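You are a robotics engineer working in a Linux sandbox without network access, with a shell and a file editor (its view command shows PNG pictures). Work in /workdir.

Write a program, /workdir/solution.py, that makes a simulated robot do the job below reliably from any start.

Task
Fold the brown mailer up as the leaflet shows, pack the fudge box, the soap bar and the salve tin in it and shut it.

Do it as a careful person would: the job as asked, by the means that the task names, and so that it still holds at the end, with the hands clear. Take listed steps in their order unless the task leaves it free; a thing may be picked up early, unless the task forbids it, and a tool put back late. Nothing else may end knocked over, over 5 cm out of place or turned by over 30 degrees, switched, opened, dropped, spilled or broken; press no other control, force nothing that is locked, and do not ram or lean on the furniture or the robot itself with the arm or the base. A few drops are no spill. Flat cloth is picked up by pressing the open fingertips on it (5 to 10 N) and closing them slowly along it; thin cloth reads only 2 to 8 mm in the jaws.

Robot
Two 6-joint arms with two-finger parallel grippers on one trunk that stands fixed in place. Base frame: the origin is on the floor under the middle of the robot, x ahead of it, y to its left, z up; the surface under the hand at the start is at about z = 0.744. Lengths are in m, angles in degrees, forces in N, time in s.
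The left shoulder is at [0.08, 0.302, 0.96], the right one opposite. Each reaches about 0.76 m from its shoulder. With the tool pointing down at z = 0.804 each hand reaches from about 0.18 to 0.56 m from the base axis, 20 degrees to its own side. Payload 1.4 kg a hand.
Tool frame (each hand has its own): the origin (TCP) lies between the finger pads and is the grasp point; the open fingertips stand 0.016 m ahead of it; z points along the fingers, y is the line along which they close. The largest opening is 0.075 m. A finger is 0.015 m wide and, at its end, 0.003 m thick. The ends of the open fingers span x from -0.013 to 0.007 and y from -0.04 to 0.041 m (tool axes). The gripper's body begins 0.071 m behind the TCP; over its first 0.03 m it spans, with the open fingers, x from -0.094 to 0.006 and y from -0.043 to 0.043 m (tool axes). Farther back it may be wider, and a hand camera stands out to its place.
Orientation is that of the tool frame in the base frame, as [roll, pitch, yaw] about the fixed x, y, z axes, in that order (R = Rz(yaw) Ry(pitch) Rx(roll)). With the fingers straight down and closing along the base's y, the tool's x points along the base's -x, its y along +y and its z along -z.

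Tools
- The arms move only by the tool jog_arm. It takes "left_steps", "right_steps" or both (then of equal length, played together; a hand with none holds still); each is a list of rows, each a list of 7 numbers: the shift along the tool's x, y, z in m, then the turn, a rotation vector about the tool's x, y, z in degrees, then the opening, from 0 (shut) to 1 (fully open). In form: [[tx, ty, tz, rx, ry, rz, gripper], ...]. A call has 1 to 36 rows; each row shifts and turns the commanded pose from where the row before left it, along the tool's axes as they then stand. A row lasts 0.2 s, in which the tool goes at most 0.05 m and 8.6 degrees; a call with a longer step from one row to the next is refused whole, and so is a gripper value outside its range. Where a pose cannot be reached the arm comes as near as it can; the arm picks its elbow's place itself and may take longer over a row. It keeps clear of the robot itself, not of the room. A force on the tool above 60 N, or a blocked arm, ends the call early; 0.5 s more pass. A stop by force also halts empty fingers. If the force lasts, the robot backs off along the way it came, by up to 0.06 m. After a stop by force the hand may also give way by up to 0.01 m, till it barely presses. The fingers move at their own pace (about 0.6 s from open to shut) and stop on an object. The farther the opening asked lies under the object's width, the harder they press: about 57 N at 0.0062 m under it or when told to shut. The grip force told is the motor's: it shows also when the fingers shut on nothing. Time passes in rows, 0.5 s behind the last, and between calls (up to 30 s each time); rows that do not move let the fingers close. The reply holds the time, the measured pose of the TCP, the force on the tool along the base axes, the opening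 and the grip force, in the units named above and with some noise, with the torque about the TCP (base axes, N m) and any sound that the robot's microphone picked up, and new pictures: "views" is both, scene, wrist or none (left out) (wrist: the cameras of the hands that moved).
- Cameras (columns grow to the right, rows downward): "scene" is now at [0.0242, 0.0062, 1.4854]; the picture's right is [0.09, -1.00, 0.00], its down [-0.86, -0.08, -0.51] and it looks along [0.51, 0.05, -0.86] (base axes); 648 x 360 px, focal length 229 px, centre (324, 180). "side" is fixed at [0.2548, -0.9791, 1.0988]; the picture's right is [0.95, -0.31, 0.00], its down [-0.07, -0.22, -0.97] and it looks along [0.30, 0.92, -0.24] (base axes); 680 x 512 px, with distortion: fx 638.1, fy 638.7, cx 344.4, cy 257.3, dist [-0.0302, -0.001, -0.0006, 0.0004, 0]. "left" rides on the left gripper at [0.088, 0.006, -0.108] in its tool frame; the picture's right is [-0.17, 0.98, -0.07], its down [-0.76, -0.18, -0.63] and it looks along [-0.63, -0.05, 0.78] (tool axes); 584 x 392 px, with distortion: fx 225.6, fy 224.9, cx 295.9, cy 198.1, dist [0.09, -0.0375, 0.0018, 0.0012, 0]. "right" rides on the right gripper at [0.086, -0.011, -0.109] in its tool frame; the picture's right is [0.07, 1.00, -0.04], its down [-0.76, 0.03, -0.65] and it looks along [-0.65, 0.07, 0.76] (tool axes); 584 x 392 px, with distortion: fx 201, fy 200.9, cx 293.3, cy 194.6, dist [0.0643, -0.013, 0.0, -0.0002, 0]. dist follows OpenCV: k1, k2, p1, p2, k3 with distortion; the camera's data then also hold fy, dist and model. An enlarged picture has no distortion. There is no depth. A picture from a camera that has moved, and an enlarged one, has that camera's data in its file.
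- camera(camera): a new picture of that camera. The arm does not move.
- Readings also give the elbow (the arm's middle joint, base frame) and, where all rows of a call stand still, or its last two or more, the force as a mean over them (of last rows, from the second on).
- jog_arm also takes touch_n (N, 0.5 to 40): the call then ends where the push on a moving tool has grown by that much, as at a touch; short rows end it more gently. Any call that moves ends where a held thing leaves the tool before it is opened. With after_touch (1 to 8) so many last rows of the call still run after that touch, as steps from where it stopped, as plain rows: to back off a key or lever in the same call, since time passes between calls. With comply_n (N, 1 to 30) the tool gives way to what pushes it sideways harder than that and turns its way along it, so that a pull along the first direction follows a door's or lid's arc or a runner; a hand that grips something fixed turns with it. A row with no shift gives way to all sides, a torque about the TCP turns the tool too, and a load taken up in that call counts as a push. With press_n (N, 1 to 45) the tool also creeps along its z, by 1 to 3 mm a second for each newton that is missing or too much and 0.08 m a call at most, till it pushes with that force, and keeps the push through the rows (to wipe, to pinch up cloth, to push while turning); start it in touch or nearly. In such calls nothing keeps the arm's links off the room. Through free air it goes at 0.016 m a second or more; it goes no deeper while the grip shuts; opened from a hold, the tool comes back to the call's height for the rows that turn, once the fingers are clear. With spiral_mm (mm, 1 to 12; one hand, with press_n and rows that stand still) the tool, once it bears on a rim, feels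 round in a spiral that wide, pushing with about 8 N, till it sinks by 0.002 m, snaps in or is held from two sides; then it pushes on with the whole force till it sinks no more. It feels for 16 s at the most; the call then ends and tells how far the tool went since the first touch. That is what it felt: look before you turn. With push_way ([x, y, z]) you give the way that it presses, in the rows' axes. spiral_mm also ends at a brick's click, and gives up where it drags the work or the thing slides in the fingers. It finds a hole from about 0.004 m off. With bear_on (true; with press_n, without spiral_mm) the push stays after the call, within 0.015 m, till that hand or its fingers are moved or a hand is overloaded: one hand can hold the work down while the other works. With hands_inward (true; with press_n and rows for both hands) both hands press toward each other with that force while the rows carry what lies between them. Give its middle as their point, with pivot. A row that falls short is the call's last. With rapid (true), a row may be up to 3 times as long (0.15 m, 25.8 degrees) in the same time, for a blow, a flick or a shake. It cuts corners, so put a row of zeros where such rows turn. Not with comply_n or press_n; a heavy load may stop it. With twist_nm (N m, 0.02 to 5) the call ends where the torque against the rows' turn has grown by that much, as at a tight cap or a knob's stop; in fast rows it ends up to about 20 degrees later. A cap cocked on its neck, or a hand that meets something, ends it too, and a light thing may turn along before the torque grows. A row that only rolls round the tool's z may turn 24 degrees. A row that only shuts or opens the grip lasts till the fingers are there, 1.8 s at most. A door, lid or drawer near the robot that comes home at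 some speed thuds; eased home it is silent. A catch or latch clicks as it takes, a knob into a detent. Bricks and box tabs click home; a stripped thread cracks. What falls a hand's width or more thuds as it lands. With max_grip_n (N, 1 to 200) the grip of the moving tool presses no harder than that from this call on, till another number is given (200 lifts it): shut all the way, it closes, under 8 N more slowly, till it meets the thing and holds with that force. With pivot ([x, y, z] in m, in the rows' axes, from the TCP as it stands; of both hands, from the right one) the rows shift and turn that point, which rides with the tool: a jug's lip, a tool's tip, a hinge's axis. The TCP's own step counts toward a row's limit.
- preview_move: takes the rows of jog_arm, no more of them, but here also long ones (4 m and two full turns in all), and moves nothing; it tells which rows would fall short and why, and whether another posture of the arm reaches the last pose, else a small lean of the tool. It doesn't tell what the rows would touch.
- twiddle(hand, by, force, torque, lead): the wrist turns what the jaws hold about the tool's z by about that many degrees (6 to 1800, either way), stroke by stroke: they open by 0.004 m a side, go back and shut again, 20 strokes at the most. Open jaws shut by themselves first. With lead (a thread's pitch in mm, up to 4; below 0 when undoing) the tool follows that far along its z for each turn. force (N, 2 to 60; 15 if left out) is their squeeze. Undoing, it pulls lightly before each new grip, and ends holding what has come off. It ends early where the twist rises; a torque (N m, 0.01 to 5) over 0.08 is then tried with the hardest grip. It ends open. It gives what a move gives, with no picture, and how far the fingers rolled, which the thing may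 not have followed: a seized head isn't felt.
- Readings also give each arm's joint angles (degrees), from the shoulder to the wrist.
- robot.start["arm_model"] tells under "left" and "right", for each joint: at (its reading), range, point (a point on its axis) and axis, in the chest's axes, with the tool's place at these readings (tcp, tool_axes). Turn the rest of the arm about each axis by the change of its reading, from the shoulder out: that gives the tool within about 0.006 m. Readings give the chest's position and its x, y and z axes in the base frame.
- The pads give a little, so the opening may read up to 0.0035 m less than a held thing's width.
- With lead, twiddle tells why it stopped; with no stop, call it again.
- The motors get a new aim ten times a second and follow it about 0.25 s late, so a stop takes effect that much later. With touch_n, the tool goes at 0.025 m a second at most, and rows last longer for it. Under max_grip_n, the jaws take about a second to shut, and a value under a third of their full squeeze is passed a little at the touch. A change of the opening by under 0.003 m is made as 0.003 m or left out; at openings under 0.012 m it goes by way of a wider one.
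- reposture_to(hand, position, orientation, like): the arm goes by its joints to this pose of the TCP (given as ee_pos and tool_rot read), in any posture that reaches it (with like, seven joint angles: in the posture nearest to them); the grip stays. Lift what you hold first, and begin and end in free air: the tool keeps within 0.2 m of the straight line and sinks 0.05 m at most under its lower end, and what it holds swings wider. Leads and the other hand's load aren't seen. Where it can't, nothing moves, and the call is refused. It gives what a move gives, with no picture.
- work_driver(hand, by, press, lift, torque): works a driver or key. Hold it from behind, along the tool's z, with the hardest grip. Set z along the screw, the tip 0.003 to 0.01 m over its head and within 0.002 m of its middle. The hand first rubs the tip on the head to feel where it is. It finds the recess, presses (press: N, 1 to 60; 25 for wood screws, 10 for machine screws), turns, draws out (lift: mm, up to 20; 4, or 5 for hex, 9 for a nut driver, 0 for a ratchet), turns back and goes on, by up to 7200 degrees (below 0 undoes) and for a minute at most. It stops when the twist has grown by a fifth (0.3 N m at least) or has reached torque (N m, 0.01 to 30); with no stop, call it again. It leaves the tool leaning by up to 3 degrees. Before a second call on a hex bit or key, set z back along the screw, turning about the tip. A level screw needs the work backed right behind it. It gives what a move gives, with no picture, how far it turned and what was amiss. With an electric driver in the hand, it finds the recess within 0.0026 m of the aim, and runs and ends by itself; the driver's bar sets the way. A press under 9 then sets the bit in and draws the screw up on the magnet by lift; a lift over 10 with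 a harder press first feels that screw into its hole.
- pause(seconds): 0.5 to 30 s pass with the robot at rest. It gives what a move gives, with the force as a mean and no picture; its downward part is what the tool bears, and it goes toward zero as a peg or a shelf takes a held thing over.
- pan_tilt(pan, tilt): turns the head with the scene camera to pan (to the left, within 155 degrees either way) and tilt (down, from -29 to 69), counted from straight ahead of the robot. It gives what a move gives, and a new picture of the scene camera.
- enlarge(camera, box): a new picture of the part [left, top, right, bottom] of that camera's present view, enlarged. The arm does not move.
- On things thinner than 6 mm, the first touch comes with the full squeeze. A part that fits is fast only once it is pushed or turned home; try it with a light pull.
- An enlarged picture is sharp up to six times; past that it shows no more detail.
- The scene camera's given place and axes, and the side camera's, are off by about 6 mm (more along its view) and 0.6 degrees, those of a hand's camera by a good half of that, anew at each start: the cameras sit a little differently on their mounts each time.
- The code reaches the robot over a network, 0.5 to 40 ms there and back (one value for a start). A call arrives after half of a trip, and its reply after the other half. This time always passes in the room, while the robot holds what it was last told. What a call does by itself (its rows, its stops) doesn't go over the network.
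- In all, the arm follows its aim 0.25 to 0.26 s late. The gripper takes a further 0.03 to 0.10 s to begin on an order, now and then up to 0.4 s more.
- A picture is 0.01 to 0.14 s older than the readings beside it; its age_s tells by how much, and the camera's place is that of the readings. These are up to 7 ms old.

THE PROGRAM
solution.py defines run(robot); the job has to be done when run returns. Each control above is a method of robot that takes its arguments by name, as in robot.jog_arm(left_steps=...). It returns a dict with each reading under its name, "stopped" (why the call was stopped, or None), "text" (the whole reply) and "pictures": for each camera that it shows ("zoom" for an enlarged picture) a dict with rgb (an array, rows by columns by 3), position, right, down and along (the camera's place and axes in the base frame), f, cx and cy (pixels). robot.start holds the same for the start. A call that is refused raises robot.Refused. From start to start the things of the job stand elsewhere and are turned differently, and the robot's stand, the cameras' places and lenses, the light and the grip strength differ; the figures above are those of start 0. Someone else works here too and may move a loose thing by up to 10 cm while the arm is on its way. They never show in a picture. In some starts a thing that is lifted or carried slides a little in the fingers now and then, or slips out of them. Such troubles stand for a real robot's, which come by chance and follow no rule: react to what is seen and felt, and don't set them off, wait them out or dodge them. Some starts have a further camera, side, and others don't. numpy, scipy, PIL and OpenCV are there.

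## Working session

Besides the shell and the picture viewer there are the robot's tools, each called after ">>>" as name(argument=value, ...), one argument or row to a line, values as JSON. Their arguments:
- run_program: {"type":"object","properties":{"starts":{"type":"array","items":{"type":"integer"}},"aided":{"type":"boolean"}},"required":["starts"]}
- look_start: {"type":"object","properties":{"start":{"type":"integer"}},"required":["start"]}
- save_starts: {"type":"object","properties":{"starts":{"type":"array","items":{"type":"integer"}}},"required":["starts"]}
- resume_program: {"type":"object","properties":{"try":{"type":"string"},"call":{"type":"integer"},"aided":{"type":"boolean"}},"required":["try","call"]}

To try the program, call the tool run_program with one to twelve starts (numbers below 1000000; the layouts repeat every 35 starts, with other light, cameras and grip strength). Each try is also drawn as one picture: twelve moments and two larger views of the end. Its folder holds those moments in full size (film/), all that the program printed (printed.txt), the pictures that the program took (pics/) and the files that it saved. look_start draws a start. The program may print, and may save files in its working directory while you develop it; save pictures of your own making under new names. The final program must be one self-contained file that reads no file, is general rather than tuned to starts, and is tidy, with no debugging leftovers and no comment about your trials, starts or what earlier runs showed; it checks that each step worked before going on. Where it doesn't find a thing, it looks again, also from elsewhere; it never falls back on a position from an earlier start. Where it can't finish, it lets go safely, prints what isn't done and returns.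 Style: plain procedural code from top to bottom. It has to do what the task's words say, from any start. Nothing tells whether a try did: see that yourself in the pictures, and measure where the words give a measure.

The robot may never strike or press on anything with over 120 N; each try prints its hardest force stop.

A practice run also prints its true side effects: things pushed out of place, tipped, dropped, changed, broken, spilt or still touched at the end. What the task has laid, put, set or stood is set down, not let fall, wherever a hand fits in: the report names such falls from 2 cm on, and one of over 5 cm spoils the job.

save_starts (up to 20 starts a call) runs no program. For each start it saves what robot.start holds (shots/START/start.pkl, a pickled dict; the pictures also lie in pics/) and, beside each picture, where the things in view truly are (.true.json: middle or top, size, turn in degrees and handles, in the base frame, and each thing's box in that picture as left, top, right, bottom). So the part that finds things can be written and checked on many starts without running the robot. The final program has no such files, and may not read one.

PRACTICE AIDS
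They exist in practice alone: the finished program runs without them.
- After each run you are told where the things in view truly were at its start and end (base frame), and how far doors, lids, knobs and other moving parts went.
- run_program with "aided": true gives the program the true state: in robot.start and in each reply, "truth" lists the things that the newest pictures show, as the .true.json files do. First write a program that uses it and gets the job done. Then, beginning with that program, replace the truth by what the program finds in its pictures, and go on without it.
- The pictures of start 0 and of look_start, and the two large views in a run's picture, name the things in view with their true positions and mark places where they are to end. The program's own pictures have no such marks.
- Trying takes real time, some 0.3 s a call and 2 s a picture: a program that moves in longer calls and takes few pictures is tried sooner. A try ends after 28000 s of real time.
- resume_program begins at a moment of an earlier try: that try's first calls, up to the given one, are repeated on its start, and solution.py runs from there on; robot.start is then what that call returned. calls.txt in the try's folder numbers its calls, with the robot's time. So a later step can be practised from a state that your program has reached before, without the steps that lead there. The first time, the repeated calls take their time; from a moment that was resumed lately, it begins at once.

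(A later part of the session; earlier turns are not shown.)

```bash
cd /workdir && cat src/h_lid.py dev/p5.py dev/b1.py dev/S.sh dev/L.sh dev/dry.py
```

```text
# ---------------------------------------------------------------- shutting

def fold_wing(hand, top=158):
    """One finger brings the wing round, the other backs the lid, and they squeeze the crease till it stays."""
    s, name, R = ACROSS[hand], hand + ' wing', from_side(hand, 0, 60, 0)

    def at(angle, load=1.0, clear=0):
        load = load * min(1, angle / 18)
        folds = {'lid': state['folds']['lid'] + 12 * load * max(0, cos(angle)), name: angle}
        poses = panel_poses(state['mailer'], {**state['folds'], **folds})
        point = carry(poses[name], mm(s * 126, 182, -clear))
        gap = 1000 * carry(inverse(poses['lid']), point)[2] + np.interp(angle, (0, 60, 100, 130), (0, 20, 14, 0))
        force = 3.1 * load * (poses[name][:3, 2] - way(0, 1, 0) * max(0, -cos(angle)))
        part = pad(R, way(0, -1, 0), max(gap, 0) + np.interp(angle, (10, 110), (8, 0)))
        return dict(stop(tool_at(point, R, part), max(gap, 0), force, part), folds=folds)

    outside = pose(way(s * 0.045, 0, 0.015))
    travel({hand: outside @ at(0, 0, 25)['pose']}, gap=0)
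    work(hand, [at(0, 0, 25)] + [at(a) for a in np.linspace(0, 60, 11)]); look(hand)
    work(hand, [at(a) for a in np.linspace(66, 108, 8)]); look(hand)
    work(hand, [at(a) for a in np.linspace(114, top, 8)], wait=4); look(hand)
    work(hand, [at(a, np.interp(a, (90, top), (0, 0.6))) for a in np.linspace(top - 10, 55, 9)]
         + [stop(outside @ at(55, 0)['pose'])])


def fold_wings():
    for hand in ('right', 'left'):
        name = hand + ' wing'
        for _ in range(3):
            if state['folds'][name] < 84:
                hold_front(OTHER[hand])
                fold_wing(hand)
                stand_by(hand)
                observe({name: 93})
                release(OTHER[hand])
        require(state['folds'][name] > 80, f'the {name} does not stay folded')


def tuck_stop(hand, lid, tuck, load=1.0, clear=0):
    """The stop at which shut fingers, on the tuck flap's edge or face, hold the lid and the flap at their angles."""
    s, folds = ACROSS[hand], {'lid': lid, 'tuck': tuck}
    poses = panel_poses(state['mailer'], {**state['folds'], **folds})
    R = leaning(0, np.interp(lid + tuck, (100, 170), (84, 50)), (s, 0))
    up = 20 if lid + tuck < 96 else 0
    part = pad(R, -Z, np.interp(lid + tuck, (110, 170), (4, 0)) + 0.3 * up) - mm(0, 0, up)
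    point = carry(poses['tuck'], mm(0, 276.7 + up, 0)) + mm(0, 0, clear)
    levers = [np.cross(way(1, 0, 0), point - carry(poses[name], PANELS[name]['crease'])) for name in folds]
    moments = (0.2 * np.clip(lid / 18, 0, 1), 0.23 * np.clip((tuck - state['folds']['tuck']) / 18, 0, 1))
    force = load * np.linalg.lstsq(levers, moments, rcond=None)[0]
    return dict(stop(tool_at(point, R, part), 0, force, part), folds=folds)


def bend_tuck(hand):
    """Level fingers press on the edge of the upright tuck flap, which bends it and leaves the lid standing."""
    lid, tuck = state['folds']['lid'], state['folds']['tuck']
    travel({hand: tuck_stop(hand, lid, tuck, 0, 35)['pose']}, floor=150, gap=0)
    work(hand, [tuck_stop(hand, lid, tuck, 0, c) for c in (15, 7, 2)]
         + [tuck_stop(hand, np.interp(a, (60, 110), (lid, 8)), a, 0.8) for a in np.arange(tuck, 113, 4)], wait=2)
    look2(hand)
    work(hand, [tuck_stop(hand, a / 20, a, (a - 50) / 120) for a in range(100, 49, -10)] + [tuck_stop(hand, 0, 50, 0, 35)])


def cage_stop(hand, lid, tuck, wider=0.0):
    """The stop at which one fingertip on the tuck flap and one behind the lid hold both at their angles."""
    s, folds = ACROSS[hand], {'lid': lid, 'tuck': tuck}
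    poses = panel_poses(state['mailer'], {**state['folds'], **folds})
    R = leaning(-s * 40, np.clip(lid + tuck / 2 - 88, 0, 30), (s, 0))
    point = carry(poses['tuck'], mm(-s * 40, 274, 0))
    gap = 1000 * carry(inverse(poses['lid']), point)[2] / abs(R[:, 1] @ poses['lid'][:3, 2]) + wider
    on_tuck = 3.8 * min(1, (tuck - state['folds']['tuck']) / 45)
    on_lid = max(0, np.interp(lid, (50, 66), (2.1, 3.3)) * min(1, (lid - state['folds']['lid']) / 20) - on_tuck * (0.42 + 1.35 * cos(tuck)))
    part = pad(R, way(0, -1, 0), gap) + mm(6, 0, 0)
    force = on_tuck * poses['tuck'][:3, 2] + on_lid * poses['lid'][:3, 2]
    return dict(stop(tool_at(point, R, part), gap, force, part), folds=folds)


def tuck_in(hand):
    lid, tuck = state['folds']['lid'], state['folds']['tuck']
    first = cage_stop(hand, lid, tuck, 14)
    travel({hand: raised(first['pose'], 35)}, floor=150, gap=first['gap'])
    work(hand, [dict(first, pose=raised(first['pose'], 8))]
         + [cage_stop(hand, lid + u * (50 - lid), tuck + 8, 14 - 10 * u) for u in np.linspace(0, 1, 12)], wait=0.4)
    steer(hand, [cage_stop(hand, 50, a) for a in (*np.linspace(tuck + 12, 117, 12), *[117] * 3)]
          + [cage_stop(hand, a, 115) for a in range(52, 69, 2)], 3)
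    look2(hand)
    last = state[hand]['aim']
    R = last['pose'][:3, :3]
    spot = carry(inverse(panel_poses(state['mailer'], {**state['folds'], 'lid': 68})['lid']) @ last['pose'],
                 pad(R, way(0, 1, 0), last['gap']) + mm(6, 0, 0))

    def pressing(angle, gap, newtons):
        P = panel_poses(state['mailer'], {**state['folds'], 'lid': angle})['lid']
        R = leaning(-ACROSS[hand] * 40, np.interp(angle, (68, 88), (30, 0)), (ACROSS[hand], 0))
        part = pad(R, way(0, 1, 0), gap) + mm(6, 0, 0)
        return dict(stop(tool_at(carry(P, spot), R, part), gap, newtons * P[:3, 2], part), folds={'lid': angle, 'tuck': 100})

    work(hand, [pressing(68, g, 3) for g in (48, 54, 60)])
    work(hand, [pressing(a, 60, 3) for a in range(70, 91, 2)] + [pressing(90, 60, f) for f in (6, 9, 12)], wait=5)
    look2(hand)
    work(hand, [pressing(90, 60, 2), pressing(85, 60, 0), pressing(60, 60, 0)], wait=2)


def press_lid(hand):
    """Shut fingertips press a lid home whose tuck flap is already inside."""
    def at(angle):
        return tool_at(carry(panel_poses(state['mailer'], {**state['folds'], 'lid': angle})['lid'], mm(0, 215, 0)),
                       leaning(-ACROSS[hand] * 20, 0, (0, -1)))

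    press_on(hand, at(state['folds']['lid']), 4, floor=45)
    move({hand: [stop(at(90), force=-4 * Z), stop(at(90), force=-12 * Z)]}, speed=0.03, wait=5)
    let_go(hand)


def see_lid(hand):
    """See how far the lid is shut. From above that can't be told, so a hand's camera looks from the side."""
    travel({hand: tool_at(on(ACROSS[hand] * 120, -45, 220), from_side(hand, 22, 30, 0))}, gap=75)
    move({hand: [state[hand]['aim']]}, wait=0.4, views='wrist')
    shut = {'lid': 90, 'tuck': 88}
    state['folds'].update(lid=20, tuck=60)
    state['folds'] = fit_mailer(*hand_camera(hand), shut, {'x', 'y', 'yaw', *JOINTS} - set(shut))[1]
    print('side view',F('lid'),F('tuck')); pickle.dump((hand_camera(hand),{k:v for k,v in state.items() if k not in('robot','inside','room','scene')}),open(f"H_{DEV['n']}.pkl",'wb')); some('lid','tuck')
    park()


def shut_lid():
    for attempt in range(4):
        if state['folds']['lid'] > 20:
            see_lid('right')
        if state['folds']['lid'] > 86:
            return
        require(attempt < 3, 'the lid does not stay shut')
        if state['folds']['lid'] > 62:
            press_lid('right')
        else:
            press_on('left', tool_at(on(-95, 0, 68.5), leaning(33, 5, (0, -1))), 28, floor=45)
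            for _ in range(3):
                if state['folds']['tuck'] < 52 and state['folds']['lid'] < 20:
                    bend_tuck('right')
                    stand_by('right')
                    observe({'tuck': 65})
            require(state['folds']['tuck'] > 45, 'the tuck flap does not stay bent')
            tuck_in('right')
            let_go(*HANDS)
        observe({'lid': 90, 'tuck': 88})
import pickle
exec(open('/workdir/dev/dry.py').read())
a,_=pickle.load(open('runs/109_start28/S_box.pkl','rb'))
tagged('put_in','set_down')
def goods(): pass
for n,w in zip(GOODS,(42,45,52)): a['goods'][n]['size']=np.array([0.08,w/1000])
for name in list(GOODS)[2:]:
  for h in HANDS:
    fresh(0.41,0,-90,a['folds']); state.update(goods=a["goods"],packed={})
    def pick_up(n,p):
        move({h:[stop(raised(grip_pose(pose((0.42,SIDE[h]*0.43,0.764)),35),40),1000*a['goods'][n]['size'][1]-1)]}); LOG.clear(); return h,0,0
    put_in(name); print(name); report()
import glob,pickle,cv2,numpy as np,sys
for f in sorted(glob.glob('/workdir/src/*.py')): exec(compile(open(f).read(),f,'exec'))
def observe(e): pass
for f in sorted(sum([glob.glob('/workdir/runs/'+a+'.pkl') for a in sys.argv[1:]],[])):
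    v,M,G,T,W=pickle.load(open(f,'rb')); state['mailer']=M; close_up=lambda *a:v; look_inside(); o=f[14:-4]
    for n in GOODS:
        c=carry(inverse(M)@W,T[n]['centre'])*1000 if n in T else None; p=state['packed'].get(n)
        if p is not None: o+=f" | {n[:5]} x {p[0,0]:.0f}..{p[1,0]:.0f}"+(f" e{p[:,0].mean()-c[0]:+.1f} w{p[1,0]-p[0,0]-1000*G[n]['size'][1]:+.0f}" if c is not None else '')
        elif c is not None and abs(c[0])<90 and abs(c[1])<58: o+=f' | {n} MISSED'
    print(o)
#!/bin/bash
# S.sh 115 : one-screen summary of a batch
for d in /workdir/runs/$1*; do echo "== $(basename $d) $(grep SAVED $d/log.txt | sed 's/SAVED //; s/ at call /@/; s/ t=.*//' | tr '\n' ' ') $(grep SAVED $d/log.txt | tail -1 | sed 's/.* t=/t=/')"; grep -E "NOTE|^Not done" $d/log.txt | grep -v "click" | sed 's/hand out of reach, approached as far as the arm can//; s/(1 is at the shoulder)//' | cut -c1-150 | head -${2:-4}; grep " goods \[" $d/log.txt | tail -1; tail -3 $d/log.txt | grep "^  *bw\|^  *[a-z]*=" | tail -1; done
#!/bin/bash
# L.sh run [from] [to] [width]; W=1 keeps the where lines
sed -n "/${2:-.}/,/${3:-NEVER}/p" /workdir/runs/$1/log.txt | { [ -n "$W" ] && cat || grep -v " at \["; } | sed 's/ q \[.*//; s/  */ /g; s/ [a-z]*=-\?0\b//g; s/ real=.*//; s/ true $//; s/array//g; s/fold_//' | cut -c1-${4:-170}
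# offline checker: runs the program's moves without a robot; logs leeway and clearances
import glob
for _f in sorted(glob.glob('/workdir/src/*.py')): exec(compile(open(_f).read(),_f,'exec'))
from scipy.spatial import cKDTree
np.set_printoptions(precision=3,suppress=True,linewidth=170)
LOG=[]
def _box(x,y,z,d=8):
    g=[np.linspace(a,b,max(2,int((b-a)/d)+1)) for a,b in (x,y,z)]; P=np.stack(np.meshgrid(*g),-1).reshape(-1,3)
    return P[np.any([(P[:,i]==g[i][0])|(P[:,i]==g[i][-1]) for i in range(3)],0)]
_F=[]
for h in (0,3,6,10,14,18,23,28,34,40,47,54,62,67,73):
    lo=np.interp(h,(0,40,62,73),(-9.5,-47,-95,-100)); t=np.interp(h,(0,28,73),(2.3,6.5,27))
    for x in np.linspace(lo,4,max(3,int((4-lo)/5))):
        for y in (0,t/2,t): _F.append((x,y,16-h))
_F=np.array(_F)
_B=np.r_[_box((-94,6),(-48,48),(-87,-57)),_box((-76,-12),(-32,32),(-200,-87),12),_box((76,112),(-22,22),(-135,-92)),_box((6,80),(-8,8),(-125,-110))]
def cloud(gap): return np.r_[_F+(0,gap/2,0),(_F+(0,gap/2,0))*(1,-1,1),_B]/1000
def arm_cloud(hand,aim):
    fr=links(hand,true_angles(hand,aim['pose'])); return np.array([a[:3,3]*(1-u)+b[:3,3]*u for a,b in ((fr[2],fr[3]),(fr[3],fr[4]),(fr[4],fr[4]@pose(mm(55,0,0)))) for u in np.linspace(0,1,8)])
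def panel_clear(P,place,folds,skip=()):
    out={}
    for n,T in panel_poses(place,folds).items():
        if n is None or n in skip: continue
        p=carry(inverse(T),P); c=PANELS[n]['outline']; o=unit(np.cross(np.roll(c,-1,0)-c,Z))
        d=np.maximum((p@o.T-(c*o).sum(1)).max(1),0); out[n]=np.hypot(d,np.maximum(np.abs(p[:,2]-0.0015)-0.0015,0)).min()*1000
    return out
_nr=next_row
def next_row(hand,aim):
    r=_nr(hand,aim); LOG.append((hand,aim,state[hand]['order'],state[OTHER[hand]]['aim'],state['mailer'],dict(state['folds']),state.get('tag'))); return r
def call(name,**kw):
    r={'stopped':None,'text':'','t':0}
    for h in HANDS:
        q=true_angles(h,state[h]['aim']['pose']); T=links(h,q-sag(h,q))[-1]
        r.update({h+'_ee_pos':T[:3,3],h+'_tool_rot':Rotation.from_matrix(T[:3,:3]).as_euler('xyz',True),h+'_opening':state[h]['aim']['gap']/1000})
    state['reply']=r; return r
def fresh(x,y,yaw,folds={}):
    state.clear(); LOG.clear(); state.update(carrying=False,clicks=0,table=0.744,mailer=pose((x,y,0.744),turn(Z,yaw)),folds=dict(folds))
    for h in HANDS:
        T=tool_at((0.36,0.3*SIDE[h],0.894),axes((0.2,-0.3*SIDE[h],-1),x=-X))
        state[h]={'base':np.eye(4),'zeros':np.zeros(6),'mount':np.eye(4),'lead':np.zeros(6),'order':T,'aim':stop(T,75)}
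    call('')
def worst():
    return min((min(leeway(h,a['pose']),leeway(h,o)),h,t,tuple(np.round(true_angles(h,o)).astype(int).tolist())) for h,a,o,_,_,_,t in LOG)
def report(skip={}):
    tags=[]
    for e in LOG:
        if (e[6],e[0]) not in tags: tags.append((e[6],e[0]))
    for t,h in tags:
        E=[e for e in LOG if (e[6],e[0])==(t,h)]; hh=[];tb=[];pc={}
        lw=min((min(leeway(h,e[1]['pose']),leeway(h,e[2])),np.round(true_angles(h,e[2])).astype(int).tolist()) for e in E)
        for _,a,o,b,M,fo,_ in E:
            c=cloud(a['gap']); P=carry(a['pose'],c); Q=carry(b['pose'],cloud(b['gap'])); tq=cKDTree(Q); A=arm_cloud(h,a)
            hh.append(1000*min(tq.query(P)[0].min(),tq.query(A)[0].min()-0.04,cKDTree(arm_cloud(OTHER[h],b)).query(A)[0].min()-0.08)); tb.append(1000*(P[c[:,2]<-0.03,2].min()-0.744))
            for n,v in panel_clear(P[c[:,2]<0.005],M,{**fo,**a.get('folds',{})},skip.get(t,())).items(): pc[n]=min(v,pc.get(n,999))
            for n,v in panel_clear(A,M,{**fo,**a.get('folds',{})}).items(): pc['ARM '+n]=min(v-40,pc.get('ARM '+n,999))
            tb.append(1000*(A[:,2].min()-0.744)-40)
        print(t,h,len(E),'leeway %.0f'%lw[0],lw[1],'hands %.0f table %.0f'%(min(hh),min(tb)),{n:round(v) for n,v in pc.items() if v<12})
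def some(*a): pass
def true_folds(): return dict.fromkeys(PANELS,0)
def where(*a): pass
def eye(*a): pass
def side(*a): pass
def look(*a): pass
def look2(*a): pass
def observe(e): state['folds'].update(e)
_fresh=fresh
def fresh(x,y,yaw,folds={}): _fresh(x,y,yaw,{**dict.fromkeys(PANELS,0.0),**folds})
def tagged(*names):
  for n in names:
    def g(*a,_f=globals()[n],_n=n,**k):
        old=state.get('tag'); state['tag']=state.get('stage','')+_n+(str(a[1]) if _n=='fold_ear' else ''); r=_f(*a,**k); state['tag']=old; return r
    globals()[n]=g
```

```bash
cd /workdir && cat src/e_walls.py src/f_sides.py
```

```text
# ---------------------------------------------------------------- folding

CREASE = 1.15   # the moment that folds a crease, N m for each metre of it


def way(x, y, z):
    """A direction in the mailer's frame, as one in the room."""
    return state['mailer'][:3, :3] @ (x, y, z)


def leaning(across, along, camera):
    """Tool axes: the fingers point down, but by so many degrees toward the mailer's x and y."""
    return axes(way(sin(across), cos(across) * sin(along), -cos(across) * cos(along)), x=way(*camera, 0))


def crease_frame(name, along):
    """A frame on a crease of the floor: x points along the flat flap, away from the floor, and z up."""
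    panel = PANELS[name]
    return state['mailer'] @ pose(panel['crease'] + np.abs(panel['axis']) * along / 1000, axes(Z, y=-panel['axis']))


def polar(radius, angle, behind=0.0):
    """In a crease's frame, the point so far out on a flap that is folded by the angle, and so far behind it."""
    return np.array([radius * cos(angle) + behind * sin(angle), 0, radius * sin(angle) - behind * cos(angle)])


def backed(T, far):
    """A tool pose, drawn back along the fingers by so many mm."""
    return T @ pose(mm(0, 0, -far))


def press_on(hand, T, newtons, gap=0, floor=85):
    """Hold the mailer down with the fingertips."""
    travel({hand: backed(T, floor / -T[2, 2])}, floor=floor, gap=gap)
    move({hand: [stop(backed(T, 12)), stop(backed(T, 3)), stop(T), stop(T, force=4 * T[:3, 2]),
                 stop(T, force=3 * T[:3, 2] - 4 * Z), stop(T, force=-newtons * Z)]}, speed=0.15)


def let_go(*hands):
    """Hands stop pressing, draw back and stand by."""
    aims = {hand: state[hand]['aim'] for hand in hands}
    move({hand: [dict(aim, force=0.15 * aim['force']), stop(aim['pose']), stop(backed(aim['pose'], 90))]
          for hand, aim in aims.items()}, speed=0.15)
    stand_by(*hands)


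def work(hand, path, **options):
    """One hand goes through its stops while the other, which holds the mailer, braces against its push."""
    hold = state[OTHER[hand]]['aim']
    return move({hand: path, OTHER[hand]: [dict(hold, force=hold['force'] * Z - 0.75 * s['force'] * (1, 1, 0))
                                           for s in path]}, **options)


def felt(hand):
    """Where the working part of a hand is, with the links bent by the force that it exerts."""
    aim, q = state[hand]['aim'], true_angles(hand, tool_pose(hand))
    frames = links(hand, q)
    bent = FLEX * np.degrees(torques(hand, frames, carry(frames[-1], aim['part']), aim['force']) / STIFFNESS)
    return carry(state[hand]['base'] @ links(hand, q - bent)[-1], aim['part'])


def lag(hand):
    """The way from where the working part of a hand is to where it should be."""
    return carry(state[hand]['aim']['pose'], state[hand]['aim']['part']) - felt(hand)


def steer(hand, path, size):
    """Work along a path a few stops at a time, and each time push by as much more as the hand lags."""
    extra = np.zeros(3)
    for i in range(0, len(path), size):
        work(hand, [dict(s, force=s['force'] + extra) for s in path[i:i + size]])
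        extra = np.clip(extra + 110 * lag(hand), -4, 4)


def pad(R, toward, gap):
    """The end of the pad of that finger which lies toward a direction."""
    return TIP + mm(0, np.sign(R[:, 1] @ toward) * gap / 2, 0)


def pushed_to(hand, frame):
    """The angle of a flap that the hand is pushing, and how many mm from its crease."""
    x, _, z = carry(inverse(frame), felt(hand))
    return np.degrees(np.arctan2(z, x)), 1000 * np.hypot(x, z)


def lift_flap(hand, flap, top, tool):
    """Start a flat flap's fold: a fingertip is pushed against its cut edge and takes it along by friction."""
    frame, length = flap['frame'], flap['reach'](0)
    need = 1000 * flap['moment'] / length
    push = 2.5 + 2 * need

    def touch(place, force=(0, 0, 0), angle=0):
        R = tool(angle)
        part = pad(R, frame[:3, 0], 75)
        return stop(tool_at(carry(frame, mm(*place)), R, part), 75, frame[:3, :3] @ force, part)

    def arc(angle, along, across, tilt):
        return touch(polar(length, angle, 1.5), polar(-along, angle, -across), tilt)

    above = touch((length + 16, 0, 50))
    travel({hand: above['pose']}, floor=50, gap=75)
    for _ in range(4):
        move({hand: [above] + [touch((length + 16, 0, z)) for z in (12, 5, 1, -3, -6)]}, speed=0.1)
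        work(hand, [touch((length + 16 - 6 * f, 0, -1.5), (-f, 0, -4)) for f in (1, 2)]
             + [touch((length, 0, -1.5), (-f, 0, -5)) for f in np.linspace(3, push, 5)]
             + [arc(a, push, need * a / 9, a) for a in (0, 5)])
        aim, reached, radius = 5, 0, pushed_to(hand, frame)[1]
        while reached < top - 5 and aim < top + 35 and radius > length - 15:
            steps = np.arange(1.25 * (top - reached), 0, -7)[::-1]
            work(hand, [arc(aim + a, push, need, reached + 0.7 * a) for a in steps], wait=0.6)
            aim, (reached, radius) = aim + steps[-1], pushed_to(hand, frame)
            where(hand, f'{aim:.0f} {reached:.0f}')
        if radius > length - 15 and reached < top + 30:
            work(hand, [arc(aim - u * (aim - 0.6 * reached), push * (1 - u), need * (1 - u), top) for u in (0.25, 0.5, 0.75, 1)]
                 + [touch(polar(length, 0.6 * reached, 1.5) + (15, 0, 0), angle=top)])
            return True
        work(hand, [stop(raised(tool_pose(hand), 40))])
    return False


def push_flap(flap, angle, load=1.0, clear=0.0):
    """The stop at which shut fingers, reaching behind a flap's edge, hold it folded by the angle."""
    frame, depth, R = flap['frame'], flap['depth'], flap['tool'](angle)
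    tilt = np.degrees(np.arctan2(-R[:, 2] @ frame[:3, 0], -R[2, 2]))
    up = depth if angle + tilt < 98 else 0
    part = pad(R, -frame[:3, 0], 4 + 0.3 * up) - mm(0, 0, up)
    radius = flap['reach'](angle) - depth + up
    need = load * 1000 * flap['moment'] / radius
    slant = max(85 - angle - tilt, np.interp(angle, (95, 120, 145, 165), (0, 22, 22, 3)))
    return dict(stop(tool_at(carry(frame, mm(*polar(radius, angle, 1.5) + clear * X)), R, part), 0,
                frame[:3, :3] @ polar(-need * sin(slant) / cos(slant), angle, -need), part), folds={flap['name']: angle})


def scoop_flap(hand, flap, top, now=12):
    """Shut fingers go down beside a flap that stands off the table, get under its edge and push it over."""
    low = max(np.degrees((flap['depth'] + 1.5) / flap['reach'](0)), now - 15)
    beside = push_flap(flap, low, 0, 14)
    move({hand: [stop(raised(beside['pose'], 38))]})
    set_gap(hand, 0)
    move({hand: [stop(raised(beside['pose'], 8)), beside, beside, push_flap(flap, low, 0)]})
    work(hand, [push_flap(flap, a, np.clip((a - now + 12) / 30, 0, 1)) for a in np.arange(top, low, -6)[::-1]])


def crush_wall(hand, wall, top):
    """Press a wall down to an angle and keep it there a while, so that it springs back no farther than upright."""
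    load, kept = 2.4, 0
    work(hand, [push_flap(wall, a, np.interp(a, (134, 150), (1.1, load))) for a in np.linspace(136, top, 6)])
    for _ in range(20):
        short = top - pushed_to(hand, wall['frame'])[0]
        load, kept = np.clip(load + np.clip(0.15 * short, -1, 0.6), 1.5, 8.5), kept + (short < 2.5)
        if kept <= 5:
            work(hand, [push_flap(wall, top, load)], wait=0.4)
    some('front','back','lid','tuck')
    work(hand, [push_flap({**wall, 'reach': lambda a: wall['reach'](top)}, a, np.interp(a, (90, 135, 160), (0, 0.6, 2)))
                for a in range(top - 5, 62, -5)])


def fold_front_wall():
    for _ in range(5):
        now = state['folds']['front wall']
        if now > 84:
            return
        wall = {'name': 'front wall', 'frame': crease_frame('front wall', 20), 'moment': 0.25, 'depth': 14,
                'reach': lambda a: 64.6, 'tool': lambda a: leaning(0, np.interp(a, (90, 150), (30, 15)), (-1, 0))}
        press_on('left', tool_at(on(10, 30, 3), leaning(0, -45, (-1, 0))), 26)
        travel({'right': tool_at(on(20, -120, 70), wall['tool'](0))}, floor=60)
        if now > 11 or lift_flap('right', wall, 42, lambda a: leaning(0, np.clip(a, 6, 30), (-1, 0))):
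            some('front wall')
            scoop_flap('right', wall, 130, max(now, 12))
            crush_wall('right', wall, 156)
        let_go(*HANDS)
        observe({'front wall': 93, 'left front ear': -40, 'right front ear': -40})
    require(False, 'the front wall does not stay up')


def raise_back_wall():
    """Flat fingers get under the tuck flap, bring the lid and the back wall up by it, and slide down to the wall."""
    frame = crease_frame('back wall', 0)
    x, _, z = 1000 * carry(inverse(frame) @ panel_poses(state['mailer'], state['folds'])['tuck'], mm(0, 296.7, 1.5))
    edge, now = np.hypot(x, z), state['folds']['back wall']
    track = ((0, edge + 20), (1, edge - 8), (4, edge - 14), (9, edge - 24), (14, edge - 36), (20, edge - 43),
             (32, edge - 38), (90, edge - 38), (110, 160), (122, 110), (133, 54))
    wall = {'name': 'back wall', 'frame': frame, 'moment': 0.24, 'depth': 0, 'reach': lambda a: np.interp(a, *zip(*track)),
            'tool': lambda a: leaning(np.interp(a, (0, 40, 100, 135), (15, 35, 35, 8)),
                                      -np.interp(a, (1, 10, 30, 128, 150), (48, 58, 58, 22, 15)), (-1, 0))}
    angles = [a for a in (1, 4, 9, 14, *range(20, 99, 6), *range(103, 134, 3)) if a > now - 14]
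    first = push_flap(wall, angles[0], 0, 28)
    travel({'left': pose(way(0, 0.002 * max(0, now - 10), 0.04)) @ first['pose']}, floor=45)
    set_gap('left', 0)
    work('left', [first, first] + [push_flap(wall, a, np.clip((a - now) / 40, 0, 1)) for a in angles])
    crush_wall('left', wall, 155)


def fold_back_wall():
    for _ in range(6):
        if state['folds']['back wall'] > 84:
            return
        if astray(wall_place()) > 2.5:
            shift_mailer('right', wall_place())
        folds = state['folds']
        if 4 * folds['back wall'] + 3 * folds['lid'] + folds['tuck'] < 14:
            press_on('right', tool_at(on(10, 150, 3), leaning(5, 40, (-1, 0))), 26, floor=90)
            lift_flap('left', {'frame': crease_frame('tuck', 0), 'reach': lambda a: 58.1, 'moment': 0.25}, 42,
                      lambda a: leaning(0, -np.clip(a, 6, 30), (-1, 0)))
            lift_off(*HANDS)
            stand_by(*HANDS)
            observe({'tuck': 20})
        press_on('right', tool_at(on(209, -15, 3), leaning(4, 23, (-0.18, -1))), 30, gap=38, floor=90)
        raise_back_wall()
        let_go(*HANDS)
        observe({'back wall': 90, 'left back ear': -20, 'right back ear': -20, 'lid': -2})
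    require(False, 'the back wall does not stay up')


def shift_mailer(hand, goal):
    """Take the mailer by its standing front wall and slide it to a pose."""
    grip = panel_poses(np.eye(4), state['folds'])['front wall'] @ tool_at(mm(25, -103, 1.5), axes(Y, x=-X))
    travel({hand: backed(state['mailer'] @ grip, 50)}, floor=90, gap=30)
    move({hand: [stop(state['mailer'] @ grip)]}, speed=0.1)
    set_gap(hand, 0, max_grip_n=15)
    move({hand: [stop(between(state['mailer'], goal, u) @ grip) for u in np.linspace(0.2, 1, 5)]}, speed=0.1, spin=30)
    set_gap(hand, 30, max_grip_n=200)
    move({hand: [stop(backed(goal @ grip, 50))]}, speed=0.1)
    state['mailer'] = goal
    stand_by(hand)
    observe({name: angle for name, angle in state['folds'].items() if 'ear' in name})


def behind(name, spot, angle, newtons, R, clear=0):
    """The stop at which shut fingertips, behind a spot of a flap, hold it folded by the angle."""
    P = panel_poses(state['mailer'], {**state['folds'], name: angle})[name]
    return dict(stop(tool_at(carry(P, mm(*spot, -3 - clear)), R), 0, newtons * P[:3, 2]), folds={name: angle})


def from_side(hand, forward, lean, roll):
    """Tool axes that lean out to the hand's side of the mailer, swung toward its front and rolled about the fingers."""
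    out = way(ACROSS[hand] * cos(forward), -sin(forward), 0)
    z = -out * sin(lean) - Z * cos(lean)
    return turn(z, ACROSS[hand] * roll) @ axes(z, x=out)


def fold_ear(hand, end, top):
    s, name = ACROSS[hand], f'{hand} {end} ear'
    spot, now = (s * 140, ALONG[end] * 74), state['folds'][name]
    now = now if now > 50 else -abs(now)
    stances = {'front': ((-20, 60, -3), (55, 46, 45), (64, 57, 3)), 'back': ((8, 16, 47), (55, 55, 52), (90, 87, 97))}[end]

    def at(angle, newtons=0.0, clear=0):
        return behind(name, spot, angle, newtons, from_side(hand, *[np.interp(angle, (-45, 45, 140), v) for v in stances]), clear)

    first, last = at(now, clear=27), at(55)
    outside = pose(way(s * 0.045, 0, 0.01))
    travel({hand: pose(way(s * 0.04, 0, 0.04)) @ first['pose']}, floor=65, gap=0)
    work(hand, [stop(pose(way(s * 0.02, 0, 0.01)) @ first['pose']), first]
         + [at(a, 1.7 * min(1, (a - now) / 40)) for a in np.linspace(now, top, 18)], wait=4)
    some(hand + ' ' + end, 't wall', 'k wall')
    work(hand, [at(a) for a in np.linspace(top - 10, 55, 7)]
         + [stop(outside @ last['pose']), stop(raised(outside @ last['pose'], 50))])


def slide(hand, goal):
    """The hand that grips the front wall brings the mailer to a pose, and bears down on it there."""
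    path = [stop(state[hand]['aim']['pose'])]
    if astray(goal) > 0.6:
        path += [stop(between(state['mailer'], goal, u) @ inverse(state['mailer']) @ path[0]['pose']) for u in (0.5, 1, 1)]
        state['mailer'] = goal
    move({hand: path + [dict(path[-1], force=-24 * Z)]}, speed=0.1, spin=30)
    observe({'front wall': 91})


def hold_front(hand):
    """Grip the front wall near one end, and hold it upright."""
    s = ACROSS[hand]
    upright = tool_at(on(s * 55, -58.5, 40), leaning(-s * 32, -1, (s, 0)))
    grip = pose(way(0, -0.05 * cos(state['folds']['front wall']), 0)) @ upright
    travel({hand: backed(grip, 55)}, floor=85, gap=30)
    move({hand: [stop(backed(grip, 8)), stop(grip), stop(upright, 12)]}, speed=0.1, max_grip_n=40)
    set_gap(hand, 0)
    slide(hand, box_place())


def release(hand):
    grip = state[hand]['aim']['pose']
    move({hand: [stop(grip)]})
    set_gap(hand, 30, max_grip_n=200)
    move({hand: [stop(backed(grip, 20)), stop(backed(grip, 70))]}, speed=0.15)
    stand_by(*HANDS)
    observe({})


def right_back_wall(hand):
    """Nudge the back wall upright, by a wing of the lid."""
    s, R, now = ACROSS[hand], from_side(hand, 0, 55, 0), state['folds']['back wall']

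    def at(angle, x=131):
        wing = panel_poses(state['mailer'], {**state['folds'], 'back wall': angle})['lid']
        return stop(tool_at(carry(wing, mm(s * x, 186, -6)), R))

    travel({hand: at(now - 11, 175)['pose']}, gap=0)
    work(hand, [at(a) for a in (now - 11, now - 2, 83, 85, 86.5, 87.5, 87.5, 87.5, 81)] + [at(79, 175)], speed=0.08)
    stand_by(hand)
    observe({'back wall': 87})


def set_ears(hand):
    """Fold in those ears of a side that stand out, the back one first, while the other hand holds the front wall."""
    for end, top in (('back', 152), ('front', 148)):
        name = f'{hand} {end} ear'
        near_leaflet = name == 'right back ear' and look_up('room', carry(box_place(), mm(240, 0, 0))) < 0.2
        place = box_place(0.38, -98) if near_leaflet else box_place()
        for more in (0, 4, 8):
            if state['folds'][name] < 84:
                if astray(place) > 1.5:
                    slide(OTHER[hand], place)
                fold_ear(hand, end, top + more)
                stand_by(hand)
                observe({name: 87, 'back wall': state['folds']['back wall']})
        require(state['folds'][name] > 79, f'the {name} does not stay in')


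def fold_ears():
    if astray(box_place()) > 8:
        shift_mailer('right', box_place(yaw=-70))
    for hand in ('right', 'left'):
        hold_front(OTHER[hand])
        set_ears(hand)
        release(OTHER[hand])


def raise_side(hand):
    s, name = ACROSS[hand], hand + ' outer wall'
    for _ in range(4):
        set_ears(hand)
        for _ in range(3):
            if state['folds']['back wall'] < 85:
                right_back_wall(hand)
        if sum(state['folds'][f'{hand} {part}'] for part in ('outer wall', 'wall top', 'inner wall')) < 12:
            lift_flap(hand, {'frame': crease_frame(hand + ' wall top', -31), 'reach': lambda a: 72.7, 'moment': 0.17}, 45,
                      lambda a: leaning(-s * np.clip(a, 6, 25), np.interp(a, (3, 45), (4, 20)), (0, -1)))
        else:
            travel({hand: tool_at(on(s * 255, -3, 70), leaning(-s * 27, 31, (0, -1)))}, floor=70)
        some(hand)
        scoop_flap(hand, {'name': name, 'frame': crease_frame(name, -3), 'moment': 0.15, 'depth': 16,
                          'reach': lambda a: np.interp(a, (8, 26, 70, 100), (133, 121, 124, 128)),
                          'tool': lambda a: leaning(-s * np.interp(a, (50, 100), (27, 20)), 31, (0, -1))}, 100)
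        place = state['mailer']
        observe({name: 88, hand + ' wall top': 15, hand + ' inner wall': 15})
        if state['folds'][name] > 60:
            state['mailer'] = place
            return
        let_go(hand)
        observe({joint: 75 * ('ear' in joint) for joint in JOINTS if hand in joint})
    require(False, f'the {name} does not come up')


def side_stop(hand, point, tilt, gap, force=(0, 0, 0), back=0):
    """The stop that puts the inner fingertip on a point, given in the frame of the side's floor crease."""
    frame, R = crease_frame(hand + ' outer wall', -3), leaning(-ACROSS[hand] * tilt, 31, (0, -1))
    part = pad(R, -frame[:3, 0], gap + back)
    return stop(tool_at(carry(frame, mm(*point)), R, part), gap, frame[:3, :3] @ force, part)


def roll_side(hand):
    """One finger rolls the inner wall over the ears and down, while the other keeps the outer wall up."""
    path = []
    for fold in [*range(34, 131, 6), *range(134, 167, 4)]:
        point = polar(65, 90) + polar(6.9, np.interp(fold, (30, 130), (100, 155))) + polar(47, 90 + fold, 1.5)
        pull = np.interp(fold, (80, 125, 160), (0, 0.6, 0))
        path.append(side_stop(hand, point, np.interp(fold, (30, 90), (20, 0)),
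                              np.interp(fold, (40, 75, 110, 130), (0, 66, 66, 6 - point[0])),
                              np.interp(fold, (20, 45), (1.5, 2.6)) * polar(pull, 90 + fold, -1),
                              np.interp(fold, (70, 110), (5, 0))))
    work(hand, path + [side_stop(hand, (-19, 0, 21), -a, 26 + a / 2, (3, 0, 0)) for a in (3, 7, 10)], wait=0.2)
    look(hand)
    work(hand, [side_stop(hand, (-5, 0, 23), -10, 0, (1, 0, 0))], wait=0.8, max_grip_n=40)
    look(hand)


def latch_side(hand):
    """Pinch the double wall and rock the hand, which drives the tabs into their slots."""
    before = state['clicks']
    for _ in range(3):
        work(hand, [side_stop(hand, (-4, 0, 25), -a, 0, (a / 3, 0, -min(a, 8))) for a in (5, 0, 0, 3, 6, 9, 12, 14, 16)],
             wait=1)
        look(hand)
        if state['clicks'] > before:
            break
        work(hand, [side_stop(hand, (-8, 0, 23), -a, 12 + a * 0.7, (2, 0, 0)) for a in (16, 8, 0)])
    free = side_stop(hand, (-20, 0, 25), 0, 34)
    work(hand, [side_stop(hand, (-12, 0, 25), -14, 30), free, stop(backed(free['pose'], 85))], max_grip_n=200)
    require(state['clicks'] > before, f'the tabs of the {hand} wall did not click home')


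def fold_sides():
    """Each side wall is raised, rolled over the ears and latched; a press on its top seats the tabs."""
    for hand in [hand for hand in HANDS if hand + ' wall top' not in state['locked']]:
        hold_front(OTHER[hand])
        raise_side(hand)
        roll_side(hand)
        latch_side(hand)
        state['locked'] += [name for name in JOINTS if hand in name and 'wing' not in name]
        state['folds'].update(dict.fromkeys(state['locked'], 90))
        release(OTHER[hand])
        some(hand)
        press_on(hand, tool_at(on(ACROSS[hand] * 90, -3, 68.5), leaning(0, 25, (ACROSS[hand], 0))), 22, floor=35)
        call('pause', seconds=1)
        look(hand)
        let_go(hand)
        observe({})
    state['locked'] += ['front wall', 'back wall']
    state['folds'].update(dict.fromkeys(state['locked'], 90))
```

```bash
cd /workdir && cat src/b_observe.py; cat dev/ed.py; python3 dev/p5.py; python3 dev/b1.py '*/B_*'
```

```text
# ---------------------------------------------------------------- seeing how far the mailer is folded

JOINTS = [name for name in PANELS if name != 'floor' and 'tab' not in name]
OUTLINES = np.array([np.resize(panel['outline'], (10, 3)) for panel in PANELS.values()])
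OUTWARD = np.array([np.resize(unit(np.cross(np.roll(panel['outline'], -1, 0) - panel['outline'], Z)), (10, 3))
                    for panel in PANELS.values()])
SLABS = np.concatenate([OUTLINES - 0.001 * Z, OUTLINES + 0.001 * Z], 1)
OWNERS = np.array([list(PANELS).index(name) for name in EDGE_OWNERS])


def arm_mask(picture, camera):
    """Where the arms may hide things in a picture."""
    mask = np.zeros(picture['rgb'].shape[:2], np.uint8)
    for hand in HANDS:
        frames = [state[hand]['base'] @ T for T in links(hand, true_angles(hand, tool_pose(hand)))]
        elbow, knuckle, wrist = (T[:3, 3] for T in frames[2:5])
        body, lens, *tips = carry(frames[-1], np.r_[mm((-44, 0, -75), (95, 0, -115)), TIP + np.outer((-0.5, 0.5), Y) * opening(hand)])
        for a, b, radii in ((elbow, knuckle, (70, 58)), (knuckle, wrist, (58, 58)), (wrist, body, (55, 68)),
                            (knuckle, carry(frames[3], mm(70, 0, -74)), (45, 48)), (body, lens, (20, 25)),
                            (body, tips[0], (55, 12)), (body, tips[1], (55, 12))):
            for point, radius in zip(np.linspace(a, b, 9), np.linspace(*radii, 9) / 1000):
                depth = carry(inverse(camera), point)[2]
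                if depth > 0.2:
                    cv2.circle(mask, [int(v) for v in pixels(picture, camera, point)], int(picture['f'] * radius / depth), 1, -1)
    return mask > 0


def before_table(picture, camera):
    """The pixels that have the table behind them, and not the floor or the leaflet, which are brown too."""
    rows, columns = np.indices(picture['rgb'].shape[:2])
    rays = np.stack([columns - picture['cx'], rows - picture['cy'], 0 * rows + picture['f']], -1) @ camera[:3, :3].T
    points = camera[:3, 3] + rays * (camera[2, 3] - state['table']) / np.maximum(-rays[..., 2:], 1)
    return (look_up('inside', points) > 0) & (look_up('room', points) > 0)


def cue_maps(picture, camera):
    """For each pixel, how much it looks like card, and how much like a cut edge of it."""
    rgb, hidden = balanced(picture['rgb']), arm_mask(picture, camera)
    card = np.clip((warmth(cv2.GaussianBlur(rgb, (0, 0), 0.8)) - 0.1) / 0.08, -1, 1)
    card = np.clip(2 * cv2.GaussianBlur(card, (0, 0), 1.8) + 0.55, -1, 1)
    card = np.where(card > 0, card * before_table(picture, camera), card * ~hidden * np.clip(rgb.max(2) / 20, 0, 1))
    light = np.log(rgb[..., 0] + 12)
    rough = cv2.GaussianBlur(np.abs(cv2.GaussianBlur(light, (0, 0), 0.7) - cv2.GaussianBlur(light, (0, 0), 2)), (0, 0), 1.5)
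    beside_arm = cv2.dilate((hidden & (cv2.blur(card, (5, 5)) < 0.2)).astype(np.uint8), np.ones((13, 13))) > 0
    return card, np.where(beside_arm, 0, np.tanh(rough / 0.12) - 0.45).astype(np.float32)


def covered(picture, camera, poses):
    """The pixels of a picture that panels with these poses cover."""
    mask = np.zeros(picture['rgb'].shape[:2], np.uint8)
    for corners in 16 * pixels(picture, camera, [carry(poses[name], slab) for name, slab in zip(PANELS, SLABS)]):
        cv2.fillConvexPoly(mask, cv2.convexHull(corners.astype(np.int32)), 1, shift=4)
    return mask > 0


def edges_in_view(camera, poses):
    """Points along the cut edges of panels with these poses, and how fully a camera sees the cut at each."""
    stack = np.array([poses[name] for name in PANELS])
    R, origins, lens = stack[:, :3, :3], stack[:, None, :3, 3], camera[:3, 3]
    points = (R[OWNERS] @ EDGE_POINTS[..., None])[..., 0] + origins[OWNERS, 0]
    facing = ((R[OWNERS] @ EDGE_OUTWARD[..., None])[..., 0] * unit(lens - points)).sum(1)
    points, facing = points[facing > 0], facing[facing > 0]
    start, end = (points - origins) @ R - CARD / 2 * Z, (lens - origins) @ R - CARD / 2 * Z
    share = start[..., 2:] / (start[..., 2:] - end[..., 2:])
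    beyond = (start + share * (end - start)) @ OUTWARD.transpose(0, 2, 1) - (OUTLINES * OUTWARD).sum(2)[:, None]
    hidden = ((share[..., 0] > 0.002) & (beyond < 0.001).all(2)).any(0)
    return points, np.minimum(2 * facing, 1) * ~hidden


def climb(score, values, moves, steps):
    """Step along the moves for as long as that raises the score, in ever smaller steps."""
    best = score(values)
    for step in steps:
        before = -np.inf
        while best > before + 5:
            before = best
            for change in (sign * step * move for move in moves if move.any() for sign in (1, -1)):
                while (tried := score(values + change)) > best:
                    best, values = tried, values + change
    return values


def fit_mailer(picture, camera, expected, locked):
    """The pose and the folds that best cover the card in a picture and meet its cut edges, and how well they do."""
    card, cut = cue_maps(picture, camera)
    old = np.array([0, 0, 0] + [state['folds'][name] for name in JOINTS])
    hoped = np.array([0, 0, 0] + [expected.get(name, state['folds'][name]) for name in JOINTS])
    firmness = np.array([1, 1, 2] + [(1.5 if name in expected else 6) * (5 if name == 'lid' else 1) for name in JOINTS])
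    moves = {name: move * (name not in locked) for name, move in zip(['x', 'y', 'yaw'] + JOINTS, np.eye(len(old)))}

    def shape(v):
        return state['mailer'] @ pose(mm(v[0], v[1], 0), turn(Z, v[2] / 2)), dict(zip(JOINTS, v[3:]))

    def score(v):
        poses = panel_poses(*shape(v))
        points, shown = edges_in_view(camera, poses)
        edges = cv2.remap(cut, pixels(picture, camera, points)[None].astype(np.float32), None, cv2.INTER_LINEAR)[0]
        under_table = sum(min(0, angle) for name, angle in zip(JOINTS, v[3:]) if PANELS[name]['parent'] == 'floor')
        return card[covered(picture, camera, poses)].sum() + 12 * edges @ shown + 50 * under_table - firmness @ np.hypot(v - hoped, 2)

    values = max((climb(score, v, list(moves.values())[:3], (32, 12, 4, 1.5)) for v in (old, hoped)), key=score)
    for name in [name for name in moves if name in expected and moves[name].any()] * 2:
        move = moves[name]
        low, high = sorted((old @ move, hoped @ move))
        angles = np.arange(-52 if 'ear' in name else low - 20, high + 21, 4)
        values = max([values] + [values + move * (a - values @ move) for a in angles], key=score)
    paired = [moves['back wall'] - 1.5 * moves['lid'] + 0.5 * moves['tuck'], moves['lid'] - 2 * moves['tuck'],
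              moves['y'] + 0.4 * moves['back wall'] - moves['front wall']]
    place, folds = shape(climb(score, values, list(moves.values()) + paired, (8, 4, 2, 1, 0.5)))
    return place, folds, np.mean(card[covered(picture, camera, panel_poses(place, folds))] > -0.5)


def seek_mailer(picture, camera, folds):
    """The rough pose of a mailer that has been moved far, by sliding its shape over a picture at every turn."""
    card, found = cue_maps(picture, camera)[0], []
    middle = pixels(picture, camera, on(0, 0, 0)).astype(int)
    spots = table_grid(CELL)[(distance_to(on(0, 0, 0)) < 0.25) & (state['inside'] > 0)]
    for yaw in range(-90, 91, 6):
        place = state['mailer'] @ pose(axes=turn(Z, yaw))
        shape = covered(picture, camera, panel_poses(place, folds)).astype(np.float32)
        fits = cv2.filter2D(card, -1, shape, anchor=middle.tolist(), borderType=cv2.BORDER_CONSTANT)
        fits = cv2.remap(fits, pixels(picture, camera, spots)[None].astype(np.float32), None, cv2.INTER_LINEAR)[0]
        found.append((fits.max(), pose(spots[fits.argmax()], place[:3, :3])))
    return max(found, key=lambda entry: entry[0])[1]


def observe(expected):
    """See where the mailer is and how it is folded, after a step that should have set the expected folds."""
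    before = state['mailer']
    for attempt in range(4):
        scene = scene_picture()
        if attempt == 2:
            state['mailer'] = before
            state['mailer'] = seek_mailer(*scene, {**state['folds'], **expected})
        if attempt == 3:
            expected = {**state['folds'], **expected}
        place, folds, match = fit_mailer(*close_up(on(0, 30, 60), 0.22), expected, state['locked'])
        jumped, state['mailer'] = astray(place) > 3, place
        if match > (0.93 if attempt == 3 else 0.96) and not jumped:
            state['folds'] = folds
            return
    state['mailer'] = before
    require(False, 'the mailer is not as it should be')
def sub(f,a,b,n=1):
    f='/workdir/src/'+f if '/' not in f else f
    s=open(f).read(); assert s.count(a)>=1,(f,a); open(f,'w').write(s.replace(a,b) if n==0 else s.replace(a,b,n))
def redef(f,text):
    """replace top-level functions by name (append before the following def if new)"""
    import re
    f='/workdir/src/'+f; s=open(f).read(); parts=re.split(r'\n\n\n(?=def )',text.strip('\n')); pending=''
    for p in parts:
        name=re.match(r'def (\w+)',p).group(1); m=re.search(r'^def '+name+r'\(.*?(?=\n\n\n|\n\Z)',s,re.S|re.M)
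        if m: s=s[:m.start()]+pending+p+s[m.end():]; pending=''
        else: pending+=p+'\n\n\n'
    if pending: s+='\n\n'+pending.rstrip('\n')+'\n'
    open(f,'w').write(s)
def drop(f,name):
    import re
    f='/workdir/src/'+f; s=open(f).read(); m=re.search(r'\n\n^def '+name+r'\(.*?\n(?=\n\n|\Z)',s,re.S|re.M); open(f,'w').write(s[:m.start()]+s[m.end():])
salve tin
put_in left 35 leeway 28 [-1, 1, 147, -3, 72, -51] hands 217 table 62 {'front wall': 6}
set_down left 11 leeway 59 [37, 36, 116, -6, 71, -52] hands 220 table 32 {'floor': 11, 'front wall': 0}
salve tin
put_in right 35 leeway 28 [-1, 1, 147, -3, 72, -51] hands 217 table 62 {'front wall': 6}
set_down right 11 leeway 59 [37, 36, 116, -6, 71, -52] hands 220 table 32 {'floor': 11, 'front wall': 0}
109_start28/B_475 | fudge x -50..-10 e+0.4 w-0
110_start28/B_468 | fudge x -49..-10 e+0.2 w-1
110_start28/B_492 | fudge x -49..-10 e-0.3 w-1 | soap  x 11..53 e-0.8 w-1
110_start28/B_512 | fudge x -80..-35 e+2.9 w+5 | soap  x 27..73 e-2.7 w+3
110_start28/B_536 | fudge x -80..-36 e+2.9 w+4 | soap  x 30..76 e-2.3 w+3 | salve x -28..26 e-0.5 w-1
114_start28/B_471 | fudge x -72..-33 e+0.2 w-1
114_start28/B_495 | fudge x -72..-32 e+0.2 w+0 | soap  x 33..73 e-1.7 w-3
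114_start28/B_519 | fudge x -77..-37 e+0.7 w+0 | soap  x 35..77 e-1.5 w-1 | salve x -27..26 e-0.6 w-3
115_start70/B_382 | fudge x -75..-33 e+0.9 w+0
115_start70/B_406 | fudge x -74..70 e+52.8 w+102 | soap  x 28..70 e-2.0 w-4
115_start70/B_430 | fudge x -78..82 e+60.7 w+118 | soap  x 35..82 e-2.7 w+1 | salve x -27..21 e-0.1 w-2
115_start71/B_377 | fudge x -77..-35 e+0.5 w+0
115_start71/B_401 | fudge x -77..-36 e+0.5 w-1 | soap  x 29..73 e-1.2 w-4
115_start71/B_425 | fudge x -78..-37 e+0.0 w-1 | soap  x 30..74 e-1.7 w-4 | salve tin MISSED
115_start72/B_379 | fudge x -77..-33 e+1.0 w-1
115_start72/B_403 | fudge x -77..-33 e+1.0 w-1 | soap  x 29..71 e-1.1 w-3
115_start72/B_427 | fudge x -78..-34 e+1.5 w-1 | soap  x 34..75 e-2.1 w-4 | salve x -27..25 e-0.7 w-2
115_start73/B_390 | fudge x -79..-35 e+0.7 w-1
115_start73/B_414 | fudge x -80..-35 e+0.7 w+0 | soap  x 29..74 e-1.4 w-2
115_start73/B_438 | fudge x -80..-35 e+1.2 w+0 | soap  x 35..83 e-2.4 w+2 | salve x -27..22 e+0.2 w-2
116_start70/B_465 | fudge x -77..75 e+56.7 w+110 | soap  x 31..74 e-1.5 w-3 | salve x -25..21 e+0.9 w-4
```

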